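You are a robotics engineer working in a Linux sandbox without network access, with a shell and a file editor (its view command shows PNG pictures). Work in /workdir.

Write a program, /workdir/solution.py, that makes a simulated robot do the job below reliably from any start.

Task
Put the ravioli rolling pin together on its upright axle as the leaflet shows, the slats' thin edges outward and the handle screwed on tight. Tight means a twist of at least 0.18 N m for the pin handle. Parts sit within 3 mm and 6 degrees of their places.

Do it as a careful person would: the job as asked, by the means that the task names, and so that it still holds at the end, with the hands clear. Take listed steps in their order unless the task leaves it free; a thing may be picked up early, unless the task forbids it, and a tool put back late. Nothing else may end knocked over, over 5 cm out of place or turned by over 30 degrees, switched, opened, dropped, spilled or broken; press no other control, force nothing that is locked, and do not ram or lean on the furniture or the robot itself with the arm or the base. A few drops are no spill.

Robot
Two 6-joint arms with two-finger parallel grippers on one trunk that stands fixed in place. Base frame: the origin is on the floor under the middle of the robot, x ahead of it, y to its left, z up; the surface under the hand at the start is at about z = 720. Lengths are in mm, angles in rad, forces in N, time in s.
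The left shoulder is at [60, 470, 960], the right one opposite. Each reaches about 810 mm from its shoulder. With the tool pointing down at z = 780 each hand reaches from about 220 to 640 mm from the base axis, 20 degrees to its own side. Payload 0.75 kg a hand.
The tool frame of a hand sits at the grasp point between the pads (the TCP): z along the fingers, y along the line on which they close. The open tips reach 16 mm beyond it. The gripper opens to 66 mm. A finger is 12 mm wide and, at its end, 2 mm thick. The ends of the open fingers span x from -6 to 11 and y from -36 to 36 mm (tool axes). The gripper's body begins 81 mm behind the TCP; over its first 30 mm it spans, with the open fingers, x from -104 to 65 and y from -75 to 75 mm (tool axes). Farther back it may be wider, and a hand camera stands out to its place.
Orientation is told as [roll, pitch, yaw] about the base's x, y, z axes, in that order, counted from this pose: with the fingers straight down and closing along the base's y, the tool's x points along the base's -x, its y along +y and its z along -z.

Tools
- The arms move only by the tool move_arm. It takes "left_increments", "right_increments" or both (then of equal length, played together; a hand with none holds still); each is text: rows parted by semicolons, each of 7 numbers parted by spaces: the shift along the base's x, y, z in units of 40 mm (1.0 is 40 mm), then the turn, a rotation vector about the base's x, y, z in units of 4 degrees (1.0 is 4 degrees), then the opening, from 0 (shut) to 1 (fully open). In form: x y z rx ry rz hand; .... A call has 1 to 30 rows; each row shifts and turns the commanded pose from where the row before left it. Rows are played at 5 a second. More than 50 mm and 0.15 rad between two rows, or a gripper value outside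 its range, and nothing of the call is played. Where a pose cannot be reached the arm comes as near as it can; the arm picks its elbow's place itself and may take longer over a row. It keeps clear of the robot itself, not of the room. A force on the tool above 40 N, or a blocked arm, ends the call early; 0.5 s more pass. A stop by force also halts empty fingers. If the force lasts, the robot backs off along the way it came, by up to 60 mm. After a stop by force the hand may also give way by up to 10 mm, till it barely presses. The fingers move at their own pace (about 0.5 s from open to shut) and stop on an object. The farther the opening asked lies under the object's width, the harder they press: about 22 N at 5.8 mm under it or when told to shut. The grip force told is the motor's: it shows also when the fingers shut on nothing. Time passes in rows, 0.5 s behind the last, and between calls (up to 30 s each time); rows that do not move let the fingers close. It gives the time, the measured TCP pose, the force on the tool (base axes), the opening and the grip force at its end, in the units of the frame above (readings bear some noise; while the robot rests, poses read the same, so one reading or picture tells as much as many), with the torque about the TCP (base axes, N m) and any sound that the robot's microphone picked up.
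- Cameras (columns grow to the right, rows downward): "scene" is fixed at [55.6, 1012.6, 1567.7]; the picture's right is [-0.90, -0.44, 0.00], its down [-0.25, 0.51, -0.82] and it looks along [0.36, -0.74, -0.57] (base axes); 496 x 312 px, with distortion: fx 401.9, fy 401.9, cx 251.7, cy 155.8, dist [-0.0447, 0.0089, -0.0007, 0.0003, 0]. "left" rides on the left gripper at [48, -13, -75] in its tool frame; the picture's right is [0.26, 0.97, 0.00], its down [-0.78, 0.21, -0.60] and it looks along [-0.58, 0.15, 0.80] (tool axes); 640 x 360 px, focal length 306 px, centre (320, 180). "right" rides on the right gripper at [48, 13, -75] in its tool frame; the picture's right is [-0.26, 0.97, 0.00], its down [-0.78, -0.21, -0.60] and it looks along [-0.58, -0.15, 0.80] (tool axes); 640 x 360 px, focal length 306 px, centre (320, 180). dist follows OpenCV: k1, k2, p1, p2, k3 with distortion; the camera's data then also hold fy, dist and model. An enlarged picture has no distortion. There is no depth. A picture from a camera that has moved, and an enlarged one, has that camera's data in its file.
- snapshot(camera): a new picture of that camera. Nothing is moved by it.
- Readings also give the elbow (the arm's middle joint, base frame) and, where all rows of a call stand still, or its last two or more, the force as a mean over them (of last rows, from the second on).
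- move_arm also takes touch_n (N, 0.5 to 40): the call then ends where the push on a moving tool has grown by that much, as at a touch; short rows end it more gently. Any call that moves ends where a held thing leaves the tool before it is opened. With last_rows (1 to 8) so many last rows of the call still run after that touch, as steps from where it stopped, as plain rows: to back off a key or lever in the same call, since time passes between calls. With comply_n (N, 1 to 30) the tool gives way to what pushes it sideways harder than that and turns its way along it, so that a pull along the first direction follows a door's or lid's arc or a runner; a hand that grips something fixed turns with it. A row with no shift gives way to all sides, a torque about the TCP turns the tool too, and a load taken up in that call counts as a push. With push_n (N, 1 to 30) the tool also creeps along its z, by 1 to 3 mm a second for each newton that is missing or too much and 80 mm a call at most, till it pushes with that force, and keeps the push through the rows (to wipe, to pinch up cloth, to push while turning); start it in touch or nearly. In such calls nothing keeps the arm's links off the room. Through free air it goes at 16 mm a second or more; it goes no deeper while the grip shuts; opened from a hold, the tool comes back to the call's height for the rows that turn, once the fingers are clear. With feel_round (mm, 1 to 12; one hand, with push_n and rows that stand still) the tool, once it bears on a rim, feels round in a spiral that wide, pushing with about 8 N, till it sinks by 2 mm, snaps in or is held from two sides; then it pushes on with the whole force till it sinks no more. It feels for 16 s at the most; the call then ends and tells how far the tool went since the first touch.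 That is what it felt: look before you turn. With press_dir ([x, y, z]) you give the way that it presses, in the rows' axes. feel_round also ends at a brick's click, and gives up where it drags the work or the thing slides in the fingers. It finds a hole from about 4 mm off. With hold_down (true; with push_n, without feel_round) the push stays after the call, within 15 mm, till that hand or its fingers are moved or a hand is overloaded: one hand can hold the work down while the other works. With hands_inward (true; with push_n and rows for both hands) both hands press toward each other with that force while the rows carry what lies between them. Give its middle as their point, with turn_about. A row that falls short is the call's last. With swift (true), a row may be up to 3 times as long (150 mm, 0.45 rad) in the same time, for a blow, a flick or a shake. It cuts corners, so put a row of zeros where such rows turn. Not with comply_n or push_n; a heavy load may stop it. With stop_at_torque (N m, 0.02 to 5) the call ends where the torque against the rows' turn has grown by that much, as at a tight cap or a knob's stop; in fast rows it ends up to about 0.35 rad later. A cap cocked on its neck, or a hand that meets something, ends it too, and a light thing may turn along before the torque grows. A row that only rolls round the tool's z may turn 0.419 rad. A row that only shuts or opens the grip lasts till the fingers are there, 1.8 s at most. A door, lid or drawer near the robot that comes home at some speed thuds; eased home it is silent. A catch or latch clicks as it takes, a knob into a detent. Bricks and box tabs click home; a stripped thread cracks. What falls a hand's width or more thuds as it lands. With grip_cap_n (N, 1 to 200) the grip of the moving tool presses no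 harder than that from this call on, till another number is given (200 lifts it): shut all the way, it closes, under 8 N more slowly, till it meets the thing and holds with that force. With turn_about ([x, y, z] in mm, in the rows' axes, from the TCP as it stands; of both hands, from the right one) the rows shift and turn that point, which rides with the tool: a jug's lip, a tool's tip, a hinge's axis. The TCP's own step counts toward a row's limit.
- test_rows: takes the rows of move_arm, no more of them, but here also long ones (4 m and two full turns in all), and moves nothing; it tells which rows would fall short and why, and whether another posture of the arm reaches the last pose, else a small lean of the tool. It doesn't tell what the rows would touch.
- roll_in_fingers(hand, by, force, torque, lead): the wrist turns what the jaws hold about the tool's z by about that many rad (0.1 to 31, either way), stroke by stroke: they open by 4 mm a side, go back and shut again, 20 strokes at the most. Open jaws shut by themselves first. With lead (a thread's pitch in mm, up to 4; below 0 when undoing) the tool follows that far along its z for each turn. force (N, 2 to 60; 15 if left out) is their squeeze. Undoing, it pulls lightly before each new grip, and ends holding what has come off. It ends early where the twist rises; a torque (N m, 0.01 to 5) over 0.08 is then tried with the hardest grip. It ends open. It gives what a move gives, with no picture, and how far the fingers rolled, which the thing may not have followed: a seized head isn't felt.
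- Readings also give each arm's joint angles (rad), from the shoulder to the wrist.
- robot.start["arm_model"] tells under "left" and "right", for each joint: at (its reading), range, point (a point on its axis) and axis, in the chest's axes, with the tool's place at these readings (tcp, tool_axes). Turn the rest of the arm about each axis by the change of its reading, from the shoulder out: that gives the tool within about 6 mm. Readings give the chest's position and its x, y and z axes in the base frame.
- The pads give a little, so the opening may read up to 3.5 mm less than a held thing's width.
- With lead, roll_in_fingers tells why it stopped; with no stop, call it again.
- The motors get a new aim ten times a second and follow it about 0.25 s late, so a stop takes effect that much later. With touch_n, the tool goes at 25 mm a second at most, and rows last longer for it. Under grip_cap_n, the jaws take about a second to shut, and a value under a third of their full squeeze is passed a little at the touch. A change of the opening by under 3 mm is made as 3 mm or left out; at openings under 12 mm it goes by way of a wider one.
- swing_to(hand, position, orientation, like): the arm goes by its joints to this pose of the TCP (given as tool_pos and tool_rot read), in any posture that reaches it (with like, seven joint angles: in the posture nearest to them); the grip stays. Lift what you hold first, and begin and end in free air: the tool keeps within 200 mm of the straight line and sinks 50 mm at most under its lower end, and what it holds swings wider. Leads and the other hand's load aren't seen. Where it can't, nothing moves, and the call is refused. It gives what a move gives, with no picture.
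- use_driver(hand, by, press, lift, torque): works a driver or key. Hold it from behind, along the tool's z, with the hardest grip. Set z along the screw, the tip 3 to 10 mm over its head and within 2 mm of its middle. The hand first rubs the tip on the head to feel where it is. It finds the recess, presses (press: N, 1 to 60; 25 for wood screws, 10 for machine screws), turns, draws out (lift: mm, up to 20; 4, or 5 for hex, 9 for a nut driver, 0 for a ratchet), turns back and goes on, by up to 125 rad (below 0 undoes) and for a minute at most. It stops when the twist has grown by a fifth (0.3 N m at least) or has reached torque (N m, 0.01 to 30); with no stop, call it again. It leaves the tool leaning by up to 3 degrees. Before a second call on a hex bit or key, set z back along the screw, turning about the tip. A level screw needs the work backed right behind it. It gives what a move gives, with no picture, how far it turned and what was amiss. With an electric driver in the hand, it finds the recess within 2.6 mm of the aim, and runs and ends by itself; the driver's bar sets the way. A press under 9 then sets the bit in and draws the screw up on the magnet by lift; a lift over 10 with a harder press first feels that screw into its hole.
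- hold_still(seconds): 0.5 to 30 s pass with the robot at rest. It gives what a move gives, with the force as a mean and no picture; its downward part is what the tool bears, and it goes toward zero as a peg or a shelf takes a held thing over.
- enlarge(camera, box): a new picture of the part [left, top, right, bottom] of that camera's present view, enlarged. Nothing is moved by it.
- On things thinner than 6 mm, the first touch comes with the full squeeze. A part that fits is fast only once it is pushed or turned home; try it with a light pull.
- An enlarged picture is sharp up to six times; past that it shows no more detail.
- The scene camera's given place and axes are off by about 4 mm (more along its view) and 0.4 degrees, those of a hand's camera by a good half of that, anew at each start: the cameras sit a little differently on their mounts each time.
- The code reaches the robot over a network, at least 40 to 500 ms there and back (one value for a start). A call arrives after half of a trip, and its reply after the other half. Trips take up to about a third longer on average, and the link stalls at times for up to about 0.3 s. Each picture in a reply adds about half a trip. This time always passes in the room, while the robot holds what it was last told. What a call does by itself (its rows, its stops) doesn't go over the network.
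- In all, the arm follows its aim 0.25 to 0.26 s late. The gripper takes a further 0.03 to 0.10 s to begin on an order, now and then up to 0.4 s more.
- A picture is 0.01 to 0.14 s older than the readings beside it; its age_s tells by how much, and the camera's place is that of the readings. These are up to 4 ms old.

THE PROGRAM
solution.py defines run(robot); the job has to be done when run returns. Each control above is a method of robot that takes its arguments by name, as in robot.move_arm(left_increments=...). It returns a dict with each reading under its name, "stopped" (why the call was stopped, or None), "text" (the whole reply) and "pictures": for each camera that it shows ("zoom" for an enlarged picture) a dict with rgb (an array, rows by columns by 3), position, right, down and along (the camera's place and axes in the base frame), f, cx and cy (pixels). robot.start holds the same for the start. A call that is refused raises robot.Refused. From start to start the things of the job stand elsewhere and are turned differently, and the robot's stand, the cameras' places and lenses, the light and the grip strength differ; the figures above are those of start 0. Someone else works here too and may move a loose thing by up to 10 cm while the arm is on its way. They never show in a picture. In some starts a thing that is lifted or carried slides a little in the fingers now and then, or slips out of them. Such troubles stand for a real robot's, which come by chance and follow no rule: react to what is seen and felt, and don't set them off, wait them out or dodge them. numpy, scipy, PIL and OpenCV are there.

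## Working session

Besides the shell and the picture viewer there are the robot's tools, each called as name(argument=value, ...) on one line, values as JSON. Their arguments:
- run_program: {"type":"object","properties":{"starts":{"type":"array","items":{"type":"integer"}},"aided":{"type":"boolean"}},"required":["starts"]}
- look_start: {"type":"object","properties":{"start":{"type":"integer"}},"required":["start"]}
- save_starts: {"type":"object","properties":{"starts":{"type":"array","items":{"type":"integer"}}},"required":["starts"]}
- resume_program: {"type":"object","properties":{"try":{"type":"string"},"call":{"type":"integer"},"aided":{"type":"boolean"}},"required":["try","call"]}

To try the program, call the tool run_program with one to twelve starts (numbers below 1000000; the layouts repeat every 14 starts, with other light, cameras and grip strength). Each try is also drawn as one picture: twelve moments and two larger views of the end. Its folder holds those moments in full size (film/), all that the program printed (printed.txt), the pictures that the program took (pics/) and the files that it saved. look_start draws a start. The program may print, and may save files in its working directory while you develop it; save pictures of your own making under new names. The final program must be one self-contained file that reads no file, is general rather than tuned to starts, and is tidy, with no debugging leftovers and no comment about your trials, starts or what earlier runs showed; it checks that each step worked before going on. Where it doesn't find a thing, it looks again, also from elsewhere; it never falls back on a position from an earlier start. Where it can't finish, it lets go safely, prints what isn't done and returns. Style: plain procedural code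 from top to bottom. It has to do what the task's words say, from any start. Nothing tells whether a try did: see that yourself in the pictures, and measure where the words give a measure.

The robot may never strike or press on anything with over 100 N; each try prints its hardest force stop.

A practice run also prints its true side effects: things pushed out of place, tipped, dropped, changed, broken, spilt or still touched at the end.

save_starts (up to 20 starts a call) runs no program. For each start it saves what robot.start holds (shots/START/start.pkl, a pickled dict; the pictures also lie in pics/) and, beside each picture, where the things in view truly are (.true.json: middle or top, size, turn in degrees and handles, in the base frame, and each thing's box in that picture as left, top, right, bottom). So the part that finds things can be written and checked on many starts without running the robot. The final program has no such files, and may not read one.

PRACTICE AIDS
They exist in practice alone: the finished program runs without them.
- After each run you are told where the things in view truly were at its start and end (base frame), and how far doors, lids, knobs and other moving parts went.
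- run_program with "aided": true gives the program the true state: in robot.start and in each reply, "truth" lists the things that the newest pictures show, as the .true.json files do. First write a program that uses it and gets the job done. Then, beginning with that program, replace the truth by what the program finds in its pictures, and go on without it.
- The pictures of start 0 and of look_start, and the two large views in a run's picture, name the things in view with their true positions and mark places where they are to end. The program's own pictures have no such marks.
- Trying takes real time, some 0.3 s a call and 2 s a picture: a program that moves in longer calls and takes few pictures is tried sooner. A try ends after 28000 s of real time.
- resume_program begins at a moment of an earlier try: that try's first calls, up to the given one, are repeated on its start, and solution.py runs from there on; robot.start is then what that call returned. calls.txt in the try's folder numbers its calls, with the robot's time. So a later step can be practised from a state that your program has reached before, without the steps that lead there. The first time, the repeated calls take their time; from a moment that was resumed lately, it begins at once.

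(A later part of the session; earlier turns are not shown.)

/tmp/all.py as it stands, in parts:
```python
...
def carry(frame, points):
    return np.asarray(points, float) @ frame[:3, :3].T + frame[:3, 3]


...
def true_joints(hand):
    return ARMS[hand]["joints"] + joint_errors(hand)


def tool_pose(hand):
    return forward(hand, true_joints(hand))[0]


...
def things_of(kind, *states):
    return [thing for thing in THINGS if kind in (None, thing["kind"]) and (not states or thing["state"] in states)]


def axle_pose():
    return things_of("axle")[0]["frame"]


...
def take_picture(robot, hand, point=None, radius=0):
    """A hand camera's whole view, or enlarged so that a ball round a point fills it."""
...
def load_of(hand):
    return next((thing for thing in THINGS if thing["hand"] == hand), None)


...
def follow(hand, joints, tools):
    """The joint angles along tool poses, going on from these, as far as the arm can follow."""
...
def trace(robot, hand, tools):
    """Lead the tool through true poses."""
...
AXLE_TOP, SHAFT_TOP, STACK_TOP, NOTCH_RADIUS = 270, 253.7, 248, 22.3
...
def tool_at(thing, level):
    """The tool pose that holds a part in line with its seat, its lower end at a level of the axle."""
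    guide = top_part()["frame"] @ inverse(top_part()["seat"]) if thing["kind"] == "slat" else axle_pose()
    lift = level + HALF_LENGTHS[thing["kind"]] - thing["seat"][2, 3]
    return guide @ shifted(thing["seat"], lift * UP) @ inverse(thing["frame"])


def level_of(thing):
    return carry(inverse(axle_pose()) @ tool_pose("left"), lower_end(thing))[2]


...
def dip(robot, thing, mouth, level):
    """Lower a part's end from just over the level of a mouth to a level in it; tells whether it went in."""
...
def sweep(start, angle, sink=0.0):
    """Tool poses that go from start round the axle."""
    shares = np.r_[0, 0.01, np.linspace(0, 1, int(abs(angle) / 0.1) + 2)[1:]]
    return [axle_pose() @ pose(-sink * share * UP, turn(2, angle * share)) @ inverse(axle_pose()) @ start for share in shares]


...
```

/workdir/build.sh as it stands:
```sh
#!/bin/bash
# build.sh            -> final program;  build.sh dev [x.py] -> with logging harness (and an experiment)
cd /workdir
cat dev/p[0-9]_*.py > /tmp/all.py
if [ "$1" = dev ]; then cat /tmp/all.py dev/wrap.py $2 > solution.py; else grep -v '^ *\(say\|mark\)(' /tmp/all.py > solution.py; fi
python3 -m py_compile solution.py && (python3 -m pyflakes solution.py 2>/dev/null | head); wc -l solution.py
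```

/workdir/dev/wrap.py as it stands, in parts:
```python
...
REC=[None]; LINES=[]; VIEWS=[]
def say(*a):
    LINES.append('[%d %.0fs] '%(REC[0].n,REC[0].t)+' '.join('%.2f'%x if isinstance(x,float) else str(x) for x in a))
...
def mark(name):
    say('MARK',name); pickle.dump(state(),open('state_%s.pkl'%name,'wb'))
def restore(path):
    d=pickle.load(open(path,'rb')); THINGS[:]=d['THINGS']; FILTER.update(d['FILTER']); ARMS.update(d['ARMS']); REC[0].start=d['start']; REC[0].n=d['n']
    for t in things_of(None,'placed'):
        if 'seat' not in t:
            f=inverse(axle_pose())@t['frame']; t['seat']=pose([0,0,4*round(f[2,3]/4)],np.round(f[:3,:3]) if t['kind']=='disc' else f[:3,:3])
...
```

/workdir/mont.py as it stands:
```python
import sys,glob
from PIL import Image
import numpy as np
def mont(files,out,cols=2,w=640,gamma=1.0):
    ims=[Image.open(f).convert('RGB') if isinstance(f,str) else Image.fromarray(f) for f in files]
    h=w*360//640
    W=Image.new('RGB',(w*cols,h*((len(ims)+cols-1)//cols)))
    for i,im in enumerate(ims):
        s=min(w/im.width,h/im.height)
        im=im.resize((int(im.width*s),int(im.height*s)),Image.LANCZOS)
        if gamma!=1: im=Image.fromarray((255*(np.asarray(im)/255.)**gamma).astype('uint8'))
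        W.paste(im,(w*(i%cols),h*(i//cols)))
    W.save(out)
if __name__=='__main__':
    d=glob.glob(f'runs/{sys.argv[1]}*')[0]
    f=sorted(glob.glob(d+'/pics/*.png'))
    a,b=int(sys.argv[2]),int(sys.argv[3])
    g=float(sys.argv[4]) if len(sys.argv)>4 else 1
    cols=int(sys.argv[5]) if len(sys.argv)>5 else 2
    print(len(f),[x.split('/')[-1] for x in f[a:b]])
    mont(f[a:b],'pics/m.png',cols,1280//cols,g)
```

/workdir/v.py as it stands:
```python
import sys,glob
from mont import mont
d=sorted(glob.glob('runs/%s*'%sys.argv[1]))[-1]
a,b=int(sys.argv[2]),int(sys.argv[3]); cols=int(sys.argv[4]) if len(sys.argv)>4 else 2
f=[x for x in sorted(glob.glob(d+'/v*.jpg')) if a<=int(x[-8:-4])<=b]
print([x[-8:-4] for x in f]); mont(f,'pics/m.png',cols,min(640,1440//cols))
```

```bash
cd /workdir && cut -c1-170 runs/018_start0/say.txt
```

```text
[895 1567s]   obs l disc placed True share 0.93 183 [0.3 1.1 0.5] [-0.1  0.1  0.1]
[899 1576s]   settle 69.17 -> 1.84 in 4
[901 1580s] gap stud 6.70 22.30
[904 1588s]   settle 0.92 -> 0.92 in 0
[906 1592s] gap stud 6.70 22.00
[910 1599s]   obs l disc placed True share 0.93 191 [ 0.1 -0.2 -0.2] [-0.   0.1 -0.4]
[910 1599s] MARK home
[910 1599s] direct collar 2.99 [670.3 121.7 723.6]
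[918 1613s]   settle 34.41 -> 0.67 in 1
[919 1613s]   obs l collar loose True share 0.64 256 [ 0.7 -0.2  0.6] [0.1 0.1 0. ]
[920 1616s]   settle 13.48 -> 1.41 in 1
[921 1616s]   obs l collar loose True share 0.70 233 [ 0.  -0.5 -0.3] [ 0.2  0.1 -0.1]
[924 1622s]   settle 1.35 -> 0.83 in 3
[926 1625s] gap collar 56.70 21.60
[928 1628s]   obs l collar held True share 0.75 228 [-0.   0.3  0.5] [ 0.  -0.2 -0.6]
[928 1628s] seat 1.53 0.00 [ 0.6  0.7  0.7  0.5  1.2 -0.8]
[932 1636s]   settle 2.24 -> 2.24 in 0
[933 1636s]   obs l collar held True share 0.71 228 [0.  0.1 0.1] [ 0.2 -0.2  0. ]
[933 1636s]   obs l axle fixed False share 0.36 64 [-0.7  0.3  0.5] [0.  0.  0.5]
[935 1640s]   settle 2.21 -> 0.62 in 2
[936 1640s]   obs l collar held True share 0.73 227 [-0.   0.1  0. ] [ 0.1 -0.1 -0.1]
[940 1648s]   settle 4.95 -> 0.30 in 4
[941 1650s] dip 253.70 248.00 248.16 [-0.7  0.2 -0.1 -0.3 -0.3  0. ] [-8.0, 4.2, -3.8]
[942 1652s] lower 248.00 247.94 [-0.9  0.8  0.1  0.2  0.1 -0.1] [15.7, -10.5, 2.0]
[946 1658s] MARK collar
[946 1658s] direct handle 4.88 [349.9 144.8 733.6]
[953 1671s]   settle 36.56 -> 1.09 in 1
[954 1671s]   obs l handle loose True share 0.98 265 [-0.8  0.4  0.4] [ 0.1  0.1 -0. ]
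[955 1674s]   settle 12.65 -> 1.02 in 1
[956 1674s]   obs l handle loose True share 0.98 277 [-0.3 -0.3  0.1] [ 0.   0.1 -0. ]
[959 1680s]   settle 1.14 -> 0.44 in 3
[961 1683s] gap handle 24.40 22.00
[962 1686s] MARK handle
[962 1686s] seat 2.25 0.00 [0.4 0.8 1.  1.7 1.3 1.3]
[968 1696s]   settle 1.46 -> 1.46 in 0
[971 1700s]   obs r handle held True share 1.00 282 [ 1.2 -0.1  0.8] [ 0.6  0.3 -0. ]
[971 1700s]   obs r collar placed True share 0.70 241 [ 0.7 -1.1 -1.2] [-0.5  0.6  0.3]
[973 1705s]   settle 1.96 -> 0.97 in 2
[977 1710s]   obs r handle held True share 0.83 316 [ 1.  -0.7  0.9] [-0.1  0.1  0.8]
[977 1710s]   obs r collar placed True share 0.70 227 [-0.5 -0.1 -0.3] [1.  0.1 0.3]
[977 1710s] MARK lined
[977 1710s] cpu 3.68
```

```bash
cd /workdir && python3 v.py 018 928 980 3; cat > dev/x6.py <<'E'
def tr():
    say('   TRUTH',[(t['name'][-6:],t['centre'],t.get('turn_deg',t.get('yaw_deg')),t.get('tilt_deg')) for t in REC[0].truth if t['name'] in('pin handle','pin axle','end collar')])
def dev_run(robot):
    restore('/workdir/runs/018_start0/state_lined.pkl')
    h=load_of('left'); ax=things_of('axle')[0]
    take_picture(robot,'right'); say([t for t in REC[0].truth if t['name']=='pin handle'])
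    dip(robot,h,AXLE_TOP,AXLE_TOP-5); take_picture(robot,'right',carry(axle_pose(),[0,0,275]),35); tr(); mark('dipped')
    start=tool_pose('left')
    for sgn in (1,-1):
        say(sgn,len(follow('left',true_joints('left'),sweep(start,sgn*2.0)))*0.1)
    for a in (.4,):
        trace(robot,'left',sweep(tool_at(h,AXLE_TOP-7),a)); say(level_of(h),robot.last['left_force'],robot.last['left_ft_torque']); take_picture(robot,'right',carry(axle_pose(),[0,0,275]),35); tr()
        trace(robot,'left',sweep(tool_at(h,AXLE_TOP-7),a)[::-1]); say(level_of(h),robot.last['left_force'],robot.last['left_ft_torque']); take_picture(robot,'right',carry(axle_pose(),[0,0,275]),35); tr()
E
./build.sh dev dev/x6.py
```

```text
['0928', '0931', '0933', '0936', '0946', '0951', '0954', '0956', '0967', '0971', '0977']
1751 solution.py
```

resume_program(try="018_start0", call=977, aided=true)

```text
start 0: the program ran to its end; ended at 1723 s after 8 calls; force stops 0; side effects: rv handle is still touched; picture: runs/019_start0/film.png
truly, at the start (base frame, mm): notched disc middle [579.0, -175.0, 724.0], turned 169.0 degrees; spacer sleeve middle [251.0, 324.0, 740.0], turned 158.0 degrees; notched disc middle [343.0, -105.0, 724.0], turned 101.0 degrees; spacer sleeve middle [562.0, 340.0, 740.0], turned -32.0 degrees; notched disc middle [329.0, -289.0, 724.0], turned -2.0 degrees; spacer sleeve middle [676.0, 270.0, 740.0], turned 97.0 degrees; notched disc middle [476.0, -106.0, 724.0], turned -47.0 degrees; long slat middle [477.0, 208.0, 804.0], turned -180.0 degrees; long slat middle [533.0, 208.0, 804.0], turned -180.0 degrees; long slat middle [477.0, 152.0, 804.0], turned -180.0 degrees; long slat middle [533.0, 152.0, 804.0], turned -180.0 degrees; end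 collar middle [670.0, 119.0, 724.0], turned 34.0 degrees; pin handle middle [351.0, 142.0, 734.0], turned 177.0 degrees; pin axle middle [535.0, 20.0, 859.0], turned -90.0 degrees; slat holder middle [505.0, 180.0, 747.0], turned -90.0 degrees
truly, at the end (base frame, mm): notched disc middle [535.0, 21.0, 964.0], turned 171.0 degrees; spacer sleeve middle [535.0, 20.0, 892.0], turned 22.0 degrees; notched disc middle [535.0, 20.0, 820.0], turned 171.0 degrees; spacer sleeve middle [534.0, 20.0, 844.0], turned 36.0 degrees; notched disc middle [535.0, 21.0, 916.0], turned -9.0 degrees; spacer sleeve middle [534.0, 21.0, 940.0], turned 55.0 degrees; notched disc middle [535.0, 20.0, 868.0], turned -9.0 degrees; long slat middle [512.0, 24.0, 892.0], turned 171.0 degrees; long slat middle [556.0, 17.0, 892.0], turned -9.0 degrees; long slat middle [531.0, -2.0, 892.0], turned -99.0 degrees; long slat middle [538.0, 42.0, 892.0], turned 81.0 degrees; end collar middle [535.0, 21.0, 972.0], turned -11.0 degrees; pin handle middle [535.0, 21.0, 1023.0], turned 82.0 degrees; pin axle middle [535.0, 20.0, 859.0], turned -99.0 degrees; slat holder middle [504.0, 180.0, 747.0], turned -90.0 degrees; leaflet middle [829.0, 121.0, 853.0], turned -90.0 degrees
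[984 1723s] 264.95 [-14.0, 5.7, 1.0] [-0.13, -0.1, 0.15]
[985 1723s]    TRUTH [('collar', [535.0, 21.0, 972.0], None, None), ('handle', [534.0, 21.0, 1023.0], None, None), ('n axle', [535.0, 20.0, 859.0], None, None)]
[985 1723s] cpu 0.19
```

```bash
cd /workdir && cut -c1-400 runs/019_start0/say.txt
```

```text
[978 0s] [{'name': 'pin handle', 'centre': [536.0, 19.0, 1035.0], 'size': [30.0, 30.0, 80.0], 'yaw': 83.0, 'tilt': 0, 'foot_top_z': [995.0, 1075.0]}]
[979 1713s]   settle 1.28 -> 0.54 in 1
[980 1716s] dip 270 265 265.32 [ 0.7 -0.4  0.5 -0.7  0.  -0.1] [2.7, -1.0, 1.1]
[981 1716s]    TRUTH [('collar', [535.0, 19.0, 972.0], None, None), ('handle', [535.0, 19.0, 1023.0], None, None), ('n axle', [535.0, 20.0, 859.0], None, None)]
[981 1716s] MARK dipped
[981 1716s] 1 1.10
[981 1716s] -1 0.40
[982 1719s] 265.08 [11.5, -5.7, -3.1] [0.1, -0.01, -0.13]
[983 1719s]    TRUTH [('collar', [535.0, 20.0, 971.0], None, None), ('handle', [535.0, 21.0, 1023.0], None, None), ('n axle', [535.0, 20.0, 859.0], None, None)]
[984 1723s] 264.95 [-14.0, 5.7, 1.0] [-0.13, -0.1, 0.15]
[985 1723s]    TRUTH [('collar', [535.0, 21.0, 972.0], None, None), ('handle', [534.0, 21.0, 1023.0], None, None), ('n axle', [535.0, 20.0, 859.0], None, None)]
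[985 1723s] cpu 0.19
```

```bash
cd /workdir && ls && wc -l dev/p*.py && cat build.sh
```

```text
__pycache__
build.sh
dev
mont.py
pics
runs
shots
solution.py
start0
tab.py
v.py
   60 dev/p1_geom.py
  100 dev/p2_shapes.py
  164 dev/p3_edges.py
  108 dev/p4_arm.py
  376 dev/p5_map.py
  249 dev/p6_move.py
  107 dev/p7_look.py
  446 dev/p8_work.py
   52 dev/p9_run.py
 1662 total
#!/bin/bash
# build.sh            -> final program;  build.sh dev [x.py] -> with logging harness (and an experiment)
cd /workdir
cat dev/p[0-9]_*.py > /tmp/all.py
if [ "$1" = dev ]; then cat /tmp/all.py dev/wrap.py $2 > solution.py; else grep -v '^ *\(say\|mark\)(' /tmp/all.py > solution.py; fi
python3 -m py_compile solution.py && (python3 -m pyflakes solution.py 2>/dev/null | head); wc -l solution.py
```

```bash
cd /workdir && cat dev/p1_geom.py dev/p2_shapes.py
```

```text
import itertools

import cv2
import numpy as np
from scipy.spatial.transform import Rotation

# ---------------------------------------------------------------- poses (4 x 4, mm and rad)

UP = np.array([0.0, 0.0, 1.0])
TOOL_DOWN = np.diag([-1.0, 1.0, -1.0])


def pose(position=(0, 0, 0), axes=np.eye(3)):
    result = np.eye(4)
    result[:3, :3], result[:3, 3] = axes, position
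    return result


def turn(axis, angle):
    """Rotation matrices about axis 0, 1 or 2; angle may be an array."""
    result = np.zeros(np.shape(angle) + (3, 3))
    a, b = (axis + 1) % 3, (axis + 2) % 3
    result[..., axis, axis] = 1
    result[..., a, a] = result[..., b, b] = np.cos(angle)
    result[..., b, a] = np.sin(angle)
    result[..., a, b] = -np.sin(angle)
    return result


def inverse(frame):
    return pose(-frame[:3, :3].T @ frame[:3, 3], frame[:3, :3].T)


def carry(frame, points):
    return np.asarray(points, float) @ frame[:3, :3].T + frame[:3, 3]


def nudge(frame, step):
    """The frame shifted by step[:3] and turned by step[3:], in its own axes."""
    return frame @ pose(step[:3], cv2.Rodrigues(np.array(step[3:], float))[0])


def offset(frame, other):
    """The step that nudges frame onto other."""
    between = inverse(frame) @ other
    return np.r_[between[:3, 3], Rotation.from_matrix(between[:3, :3]).as_rotvec()]


def shifted(frame, shift):
    return pose(frame[:3, 3] + shift, frame[:3, :3])


def unit(vectors):
    return vectors / (np.linalg.norm(vectors, axis=-1, keepdims=True) + 1e-12)


def tool_axes(azimuth, lean, camera_above):
    """Tool axes that lean from straight down toward an azimuth, the jaws closing level."""
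    return turn(2, azimuth) @ turn(1, np.pi - lean) @ turn(2, np.pi * camera_above)

# ---------------------------------------------------------------- shapes of the parts


def loft(rings):
    """A surface through rings of points: up the outside, then down the inside.

    It holds each edge with the normals of its two faces, and triangles to test what it hides.
    A flat band may be any polygon with holes: its triangles carry signs that cancel outside it.
    """
    rings = np.array(rings, float)
    ahead = np.roll(rings, -1, axis=1)
    a, b, c, d = rings[:-1], ahead[:-1], ahead[1:], rings[1:]
    normals = np.cross(c - a, d - b)
    flat = np.ptp(np.concatenate([a, d], axis=1)[..., 2], axis=1) < 1e-9
    normals[flat] = normals[flat].sum(axis=1, keepdims=True) * UP
    normals = unit(normals)
    count = len(normals) - (not np.allclose(rings[0], rings[-1]))
    edges = np.concatenate([
        np.stack([a, d, normals, np.roll(normals, 1, axis=1)], axis=2),
        np.stack([d, c, normals, np.roll(normals, -1, axis=0)], axis=2)[:count]]).reshape(-1, 4, 3)
    faces = np.concatenate([np.stack([a, b, c, normals], axis=2), np.stack([a, c, d, normals], axis=2)]).reshape(-1, 4, 3)
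    area = np.einsum("ij,ij->i", np.cross(faces[:, 1] - faces[:, 0], faces[:, 2] - faces[:, 0]), faces[:, 3])
    real = (np.linalg.norm(edges[:, 1] - edges[:, 0], axis=1) > 1e-6) & (np.einsum("ij,ij->i", edges[:, 2], edges[:, 3]) < 0.99999)
    return {"edges": edges[real], "faces": faces[abs(area) > 1e-6], "signs": np.sign(area[abs(area) > 1e-6])}


def joined(*shapes):
    return {key: np.concatenate([shape[key] for shape in shapes]) for key in shapes[0]}


def moved(shape, frame):
    edges, faces = shape["edges"] @ frame[:3, :3].T, shape["faces"] @ frame[:3, :3].T
    edges[:, :2] += frame[:3, 3]
    faces[:, :3] += frame[:3, 3]
    return {"edges": edges, "faces": faces, "signs": shape["signs"]}


def ring(outline, z):
    return np.c_[np.array(outline, float), np.full(len(outline), z)]


def fourfold(quarter):
    return np.vstack([np.array(quarter, float) @ turn(2, k * np.pi / 2)[:2, :2].T for k in range(4)])


def circle(radius, count=32):
    angles = np.arange(count) * 2 * np.pi / count
    return radius * np.c_[np.cos(angles), np.sin(angles)]


def lathe(profile):
    return loft([ring(circle(radius), z) for radius, z in profile])


def prism(levels):
    """A closed solid through (outline, z) levels."""
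    middle = [np.tile(np.mean(levels[i][0], axis=0), (len(levels[i][0]), 1)) for i in (0, -1)]
    return loft([ring(middle[0], levels[0][1])] + [ring(*level) for level in levels] + [ring(middle[1], levels[-1][1])])


def disc_shape():
    arc = np.linspace(0.092, np.pi / 2 - 0.092, 8)
    rim = fourfold(np.vstack([[(15.2, -5.8), (15.2, 5.8)], 29 * np.c_[np.cos(arc), np.sin(arc)]]))
    hole = fourfold(np.c_[np.full(10, 7.15), np.linspace(-7.15, 7.15, 11)[:-1]])
    return loft([ring(rim, -4), ring(rim, 4), ring(hole, 4), ring(hole, -4), ring(rim, -4)])


def slat_shape():
    body = [(-7, -5.5), (7, -2), (7, 2), (-7, 5.5)]
    end = [(-5.3, -4), (5.3, -1.1), (5.3, 1.1), (-5.3, 4)]
    return prism([(end, -75.8), (body, -70.3), (body, 70.3), (end, 75.8)])


def axle_shape():
    stand = [(0, 0), (50, 0), (50, 7.6), (27, 7.6), (27, 57.3), (13, 57.3), (13, 64), (10.5, 76), (15, 88)]
    shaft, top = fourfold([(6.95, -6), (6.95, 6)]), fourfold([(5, -4.1), (5, 4.1)])
    return joined(lathe(stand + [(29, 88), (29, 96), (0, 96)]), prism([(shaft, 96), (shaft, 250.6), (top, 253.7)]),
                  lathe([(0, 253.7), (3.75, 253.7), (3.75, 268), (3, 270), (0, 270)]))


def finger_shape(side, whole):
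    """A finger in the tool's axes, from its pad: all of it, or only the straight end."""
    levels = [(-66, -25, 29, 7, 33), (-57, -25, 33, 7, 33), (-47, -25, 29, 6, 30)][:3 * whole]
    levels += [(-36, -20.3, 17.8, 5.2, 24.7), (16, -1.8, 9, 0, 0.05)]
    return prism([(np.array([(x0, y0 * side), (x1, y0 * side), (x1, y1 * side), (x0, y1 * side)])[::side], z)
                  for z, x0, x1, y0, y1 in levels])


FINGERS = {side: finger_shape(side, True) for side in (1, -1)}
FINGER_ENDS = {side: finger_shape(side, False) for side in (1, -1)}
SHAPES = {
    "disc": disc_shape(),
    "slat": slat_shape(),
    "axle": axle_shape(),
    "sleeve": lathe([(14, -20), (14, 20), (9.5, 20), (9.5, -20), (14, -20)]),
    "collar": lathe([(29, -4), (29, 4), (9.5, 4), (9.5, -4), (29, -4)]),
    "handle": lathe([(0, -40), (15, -40), (10.5, -28), (13, -16), (13, 34), (9.5, 40), (0, 40)]),
    "holder": prism([(fourfold([(50, 50)]), 0), (fourfold([(50, 50)]), 55)]),
}
```

```bash
cd /workdir && cat dev/p3_edges.py dev/p4_arm.py
```

```text
# ---------------------------------------------------------------- fitting shapes to pictures

DICE = np.random.default_rng(0)


def prepare(picture):
    """A picture with what the fits need: its colours, and how much warmer than grey they are."""
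    rgb = cv2.GaussianBlur(picture["rgb"].astype(np.float32) / 255, (0, 0), 0.8)
    level = rgb.mean(axis=2)
    warmth = (rgb[..., 0] - rgb[..., 2]) / (3 * level + 0.12)
    return {"rgb": rgb, "level": level, "warmth": warmth, "f": picture["f"],
            "centre": np.array([picture["cx"], picture["cy"]]) - 0.5, "size": np.array(level.shape[::-1]),
            "read": pose(picture["position"], Rotation.from_matrix(
                np.array([picture["right"], picture["down"], picture["along"]]).T).as_matrix())}


def project(view, points):
    return points[..., :2] / np.maximum(points[..., 2:], 1.0) * view["f"] + view["centre"]


def sample(image, pixels):
    flat = pixels.reshape(len(pixels), -1, 2).astype(np.float32)
    values = cv2.remap(image, flat, None, cv2.INTER_LINEAR, borderMode=cv2.BORDER_REPLICATE)
    return values.reshape(pixels.shape[:-1] + image.shape[2:])


def hidden(points, shape, frame):
    """Which points (camera axes) lie behind a shape that stands at frame."""
    eye = inverse(frame)[:3, 3]
    facing = np.einsum("ij,ij->i", eye - shape["faces"][:, 0], shape["faces"][:, 3]) > 1e-6
    corners = carry(frame, shape["faces"][facing, :3])
    if len(corners) == 0:
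        return np.zeros(len(points), bool)
    nearer = points - 0.3 * unit(points)
    shares = (np.linalg.inv(corners.transpose(0, 2, 1)).reshape(-1, 3) @ nearer.T).reshape(len(corners), 3, -1)
    behind = (shares.min(axis=1) > 0) & (shares.sum(axis=1) > 1)
    return shape["signs"][facing] @ behind > 0.5


def outline(view, shape, frame, blockers=(), count=260):
    """Points on the visible edges of a shape, their directions, and which are on its silhouette.

    On the silhouette the direction is such that edge_normals points away from the shape.
    """
    start, end, first, second = shape["edges"].transpose(1, 0, 2)
    sight = inverse(frame)[:3, 3] - start
    front = np.c_[np.einsum("ij,ij->i", sight, first), np.einsum("ij,ij->i", sight, second)] > 0
    rim = front[:, 0] != front[:, 1]
    used = rim | (front[:, 0] & (np.einsum("ij,ij->i", first, second) < 0.83))
    start, end, rim, outward = start[used], end[used], rim[used], (first + second)[used]
    lengths = np.r_[0, np.cumsum(np.linalg.norm(np.cross(end - start, unit(sight[used])), axis=1) + 1e-9)]
    places = np.interp((np.arange(6 * count) + 0.5) * lengths[-1] / (6 * count), lengths, np.arange(len(lengths)))
    index = places.astype(int)
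    points = start[index] + (places - index)[:, None] * (end - start)[index]
    pixels = project(view, carry(frame, points))
    keep = np.flatnonzero(((pixels > 3) & (pixels < view["size"] - 4)).all(axis=1) & (carry(frame, points)[:, 2] > 15))
    keep = keep[::max(1, len(keep) // count)]
    for other, where in [(shape, frame), *blockers]:
        keep = keep[~hidden(carry(frame, points[keep]), other, where)]
    index = index[keep]
    along = unit(end - start)[index]
    along *= np.sign(np.einsum("ij,ij->i", np.cross(along, sight[used][index]), outward[index]) + 1e-12)[:, None]
    return points[keep], along, rim[index]


def edge_normals(view, frame, points, along):
    pixels = project(view, carry(frame, points))
    tangent = unit(project(view, carry(frame, points + 0.1 * along)) - pixels)
    return pixels, np.c_[-tangent[:, 1], tangent[:, 0]]


def edge_strength(view, pixels, normals, rim, span):
    """How much the picture looks like a part's edge across these pixels (0 to 1).

    pixels is edges x trials x 2. A silhouette counts more where the inside is the warmer side.
    """
    inner, outer = pixels - span * normals[:, None], pixels + span * normals[:, None]
    levels = sample(view["level"], inner), sample(view["level"], outer)
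    contrast = abs(levels[0] - levels[1]) / (levels[0] + levels[1] + 0.1)
    warmer = sample(view["warmth"], inner) - sample(view["warmth"], outer)
    wooden = np.clip((sample(view["warmth"], inner) - view.get("grey", 0)) / 0.06, 0.25, 1)
    return wooden * np.tanh(4 * contrast + np.where(rim[:, None], 8 * np.maximum(warmer, 0), 0))


def search_pose(view, frame, spread, points, along, rim):
    """The nudge within a covariance that lays the edges best on the picture, from coarse to fine."""
    few = slice(None, None, max(1, len(points) // 70))
    pixels, normals = edge_normals(view, frame, points[few], along[few])
    root = np.linalg.cholesky(spread)
    slopes = pixel_slopes(view, frame, points[few]) @ root
    _, sizes, axes = np.linalg.svd(np.einsum("ni,nij->nj", normals, slopes), full_matrices=False)
    sizes, slopes = sizes / np.sqrt(len(pixels)) + 1e-9, slopes @ axes.T
    span = max(1.5, 0.45 * sizes[:2].mean())
    trials = np.vstack([np.zeros(6), 1.3 * DICE.normal(size=(int(np.clip(150 * np.prod(1 + sizes / span), 200, 5000)), 6))])
    trials *= sizes > 0.3 * span
    while True:
        scores = edge_strength(view, pixels[:, None] + (slopes @ trials.T).transpose(0, 2, 1), normals, rim[few], span)
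        order = np.argsort(0.003 * (trials ** 2).sum(axis=1) - scores.mean(axis=0))
        if span <= 1.5:
            return root @ axes.T @ trials[order[0]]
        span = max(1.5, 0.7 * span)
        trials = np.repeat(trials[order[:40]], 25, axis=0)
        trials[np.arange(1000) % 25 > 0] += DICE.normal(size=(960, 6)) * np.minimum(0.5, 0.6 * span / sizes)


def edge_candidates(view, pixels, normals, rim, reach):
    """The four strongest edges across each pixel: their distances along the normal, and strengths."""
    steps = np.arange(-reach - 2, reach + 3)
    line = pixels[:, None] + steps[:, None] * normals[:, None]
    aside = 1.3 * normals[:, None, ::-1] * [1, -1]
    colours = sum(sample(view["rgb"], line + k * aside) for k in (-1, 0, 1))
    slope = np.linalg.norm(colours[:, 2:] - colours[:, :-2], axis=2)
    left, middle, right = slope[:, :-2], slope[:, 1:-1], slope[:, 2:]
    peak = (middle > left) & (middle >= right)
    strength = peak * edge_strength(view, line[:, 2:-2], normals, rim, 2.0)
    places = steps[2:-2] + peak * 0.5 * (left - right) / np.minimum(left - 2 * middle + right, -1e-9)
    order = np.argsort(-strength, axis=1)[:, :4]
    return np.take_along_axis(places, order, 1), np.take_along_axis(strength, order, 1)


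def pixel_slopes(view, frame, points):
    """How the pixels of points move with a nudge of their frame: points x 2 x 6."""
    seen = carry(frame, points)
    lens = np.zeros((len(points), 2, 3))
    lens[:, 0, 0] = lens[:, 1, 1] = 1
    lens[:, :, 2] = -seen[:, :2] / seen[:, 2:]
    lens = (lens * view["f"] / seen[:, 2, None, None]) @ frame[:3, :3]
    return np.concatenate([lens, np.cross(points[:, None], lens)], axis=2)


def fit_shape(view, shape, guess, spread, blockers=()):
    """Fit a shape (at guess in camera axes, with that covariance) to the edges in a picture.

    Gives its pose, what the edges alone tell (information and pull about that pose) and the
    share of its visible edges that were found; None where too little of it is in view.
    """
    points, along, rim = outline(view, shape, guess, blockers)
    if len(points) < 25:
        return None
    prior = np.linalg.inv(spread)
    frame = nudge(guess, search_pose(view, guess, spread, points, along, rim))
    scale = view["f"] / np.median(carry(guess, points)[:, 2])
    grain = 0.45 + 0.035 * scale
    for width in np.geomspace(2 + 0.3 * scale, 1.6 * grain, 4):
        points, along, rim = outline(view, shape, frame, blockers)
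        if len(points) < 25:
            return None
        origin, normals = edge_normals(view, frame, points, along)
        places, strength = edge_candidates(view, origin, normals, rim, int(2.5 * width) + 2)
        for _ in range(4):
            moved = np.einsum("ij,ij->i", project(view, carry(frame, points)) - origin, normals)
            misses = places - moved[:, None]
            support = strength / (1 + (misses / width) ** 2) ** 2
            miss = np.take_along_axis(misses, support.argmax(axis=1)[:, None], 1)[:, 0]
            support = support.max(axis=1)
            rows = np.einsum("ni,nij->nj", normals, pixel_slopes(view, frame, points))
            weights = support / grain ** 2 * min(1, 30 / len(points))
            information, pull = rows.T @ (weights[:, None] * rows), rows.T @ (weights * miss)
            step = np.linalg.solve(information + prior, pull + prior @ offset(frame, guess))
            frame = nudge(frame, step)
    found = (support > 0.12) & (abs(miss) < 1.5 * width)
    return {"frame": frame, "information": information, "pull": pull - information @ step,
            "share": found.mean(), "count": len(points)}

# ---------------------------------------------------------------- the arms' geometry

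HANDS = ("left", "right")
UPPER_ARM, FOREARM, WRIST = np.array([60.0, 0.0, 300.0]), 300.0, 199.6
TABLE = 720.0
OPEN = 66.0
ARMS = {}


def forward(hand, joints):
    """Tool poses, and elbows, for joint angles (... x 6)."""
    q, mirror = np.moveaxis(np.asarray(joints, float), -1, 0), ARMS[hand]["mirror"]
    axes = turn(2, mirror * q[0]) @ turn(1, q[1])
    elbow = ARMS[hand]["shoulder"] + axes @ UPPER_ARM
    axes = axes @ turn(1, q[2])
    wrist = elbow + FOREARM * axes[..., 2]
    axes = axes @ turn(2, mirror * q[3]) @ turn(1, q[4]) @ turn(2, mirror * q[5])
    tools = np.zeros(axes.shape[:-2] + (4, 4))
    tools[..., :3, :3], tools[..., :3, 3], tools[..., 3, 3] = axes, wrist + WRIST * axes[..., 2], 1
    return tools, elbow


def postures(hand, tool):
    """Both sets of joint angles that give a tool pose, whatever the joints' limits; none out of reach."""
    mirror, upper = ARMS[hand]["mirror"], np.linalg.norm(UPPER_ARM)
    wrist = tool[:3, 3] - WRIST * tool[:3, 2] - ARMS[hand]["shoulder"]
    cosine = (wrist @ wrist - upper ** 2 - FOREARM ** 2) / (2 * upper * FOREARM)
    if abs(cosine) >= 1:
        return []
    bend, crank, waist = np.arccos(cosine), np.arctan2(UPPER_ARM[0], UPPER_ARM[2]), np.arctan2(wrist[1], wrist[0])
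    raised = np.arctan2(np.hypot(*wrist[:2]), wrist[2]) - np.arctan2(FOREARM * np.sin(bend), upper + FOREARM * cosine)
    rest = (turn(2, waist) @ turn(1, raised + bend)).T @ tool[:3, :3]
    return [np.array([mirror * waist, raised - crank, bend + crank,
                      mirror * np.arctan2(side * rest[1, 2], side * rest[0, 2]),
                      side * np.arccos(np.clip(rest[2, 2], -1, 1)),
                      mirror * np.arctan2(side * rest[2, 1], -side * rest[2, 0])]) for side in (1, -1)]


def nearest_posture(hand, tool, like):
    """The joint angles for a tool pose that follow on from like; None out of reach."""
    options = [like + (q - like + np.pi) % (2 * np.pi) - np.pi for q in postures(hand, tool)]
    return min(options, key=lambda q: abs(q - like).sum(), default=None)


def joint_room(hand, joints):
    """How far the joints are from their limits and from a stretched elbow."""
    limits = ARMS[hand]["limits"]
    return np.minimum(np.minimum(joints - limits[:, 0], limits[:, 1] - joints).min(axis=-1), joints[..., 2] - 0.35)


def joint_slopes(hand, joints):
    """The nudge of the tool for each joint's turn: 6 x 6."""
    tool = forward(hand, joints)[0]
    return np.array([offset(tool, other) for other in forward(hand, joints + 1e-5 * np.eye(6))[0]]).T / 1e-5


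# ---------------------------------------------------------------- keeping clear of things

# Balls (x, y, z, radius) in the tool's axes; a finger's y counts from its pad.
FINGER_BALLS = np.array([(-1, 1, 15, 1), (3.5, 1, 15, 1), (8, 1, 15, 1), (-2, 2, 10.5, 1.7), (8, 2, 10.5, 1.7),
                         (-3.3, 3.5, 4, 2.6), (8.4, 3.5, 4, 2.6), (-5, 5.8, -4, 4), (8, 5.8, -4, 4), (-7, 8.6, -14, 5.7),
                         (8.5, 8.6, -14, 5.7), (-9, 12, -26, 8), (8, 12, -26, 8), (-12, 16, -40, 11), (9, 16, -40, 11),
                         (-13, 20, -58, 13), (20, 20, -56, 13), (0, 20, -72, 14)])
BODY_BALLS = np.array([(x, y, -96, 17) for x in (-12, 12) for y in (-60, -36, -12, 12, 36, 60)]
                      + [(-83, y, -108, 26) for y in (-10, 10)] + [(-45, 0, -125, 18), (35, 0, -100, 14)]
                      + [(53, y, -82, 12) for y in (-14, 14)] + [(0, 0, z, 36) for z in (-130, -165, -200)], float)

# Upright rounded blocks (half x, half y, rounding, bottom, top) in a thing's own axes.
BLOCKS = {
    "disc": [(0, 0, 29, -4, 4)],
    "collar": [(0, 0, 29, -4, 4)],
    "sleeve": [(0, 0, 14, -20, 20)],
    "handle": [(0, 0, 15, -40, 40)],
    "slat": [(7, 5.5, 0, -76, 76)],
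    "holder": [(50, 50, 0, 0, 55)],
    "axle": [(0, 0, 50, 0, 8), (0, 0, 29, 0, 96), (7, 7, 0, 0, 254), (0, 0, 4, 0, 270)],
}


def block_distance(points, block):
    half_x, half_y, rounding, bottom, top = block
    aside = np.hypot(np.maximum(abs(points[..., 0]) - half_x, 0), np.maximum(abs(points[..., 1]) - half_y, 0)) - rounding
    beyond = np.maximum(bottom - points[..., 2], points[..., 2] - top)
    return np.where((aside > 0) & (beyond > 0), np.hypot(aside, beyond), np.maximum(aside, beyond))


def hand_balls(gap):
    fingers = FINGER_BALLS + [0, gap / 2, 0, 0]
    return np.vstack([fingers, fingers * [1, -1, 1, 1], BODY_BALLS])


def arm_balls(hand, joints, balls):
    """Centres (... x n x 3) and radii of the balls that ride on the tool and of the arm's links."""
    tools, elbow = forward(hand, joints)
    riding = balls[:, :3] @ np.swapaxes(tools[..., :3, :3], -1, -2) + tools[..., None, :3, 3]
    wrist = tools[..., :3, 3] - WRIST * tools[..., :3, 2]
    links = [wrist + share * (elbow - wrist) for share in np.linspace(0.12, 1, 7)]
    return np.concatenate([riding, np.stack(links, axis=-2)], axis=-2), np.r_[balls[:, 3], np.full(7, 38.0)]


def room_distance(points):
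    """Distance to the table, the robot's platform and bases, and the leaning leaflet and wall."""
    x, y, z = np.moveaxis(points, -1, 0)
    platform = np.hypot(np.maximum(x - 185, 0), np.maximum(z - 838, 0))
    bases = [block_distance(points - arm["shoulder"], (0, 0, 75, -130, 40)) for arm in ARMS.values()]
    leaflet = np.minimum(np.maximum(0.8 * (715 - x) + 0.6 * (z - TABLE), z - 1000), 900 - x)
    return np.minimum.reduce([z - TABLE, platform, leaflet, *bases])
```

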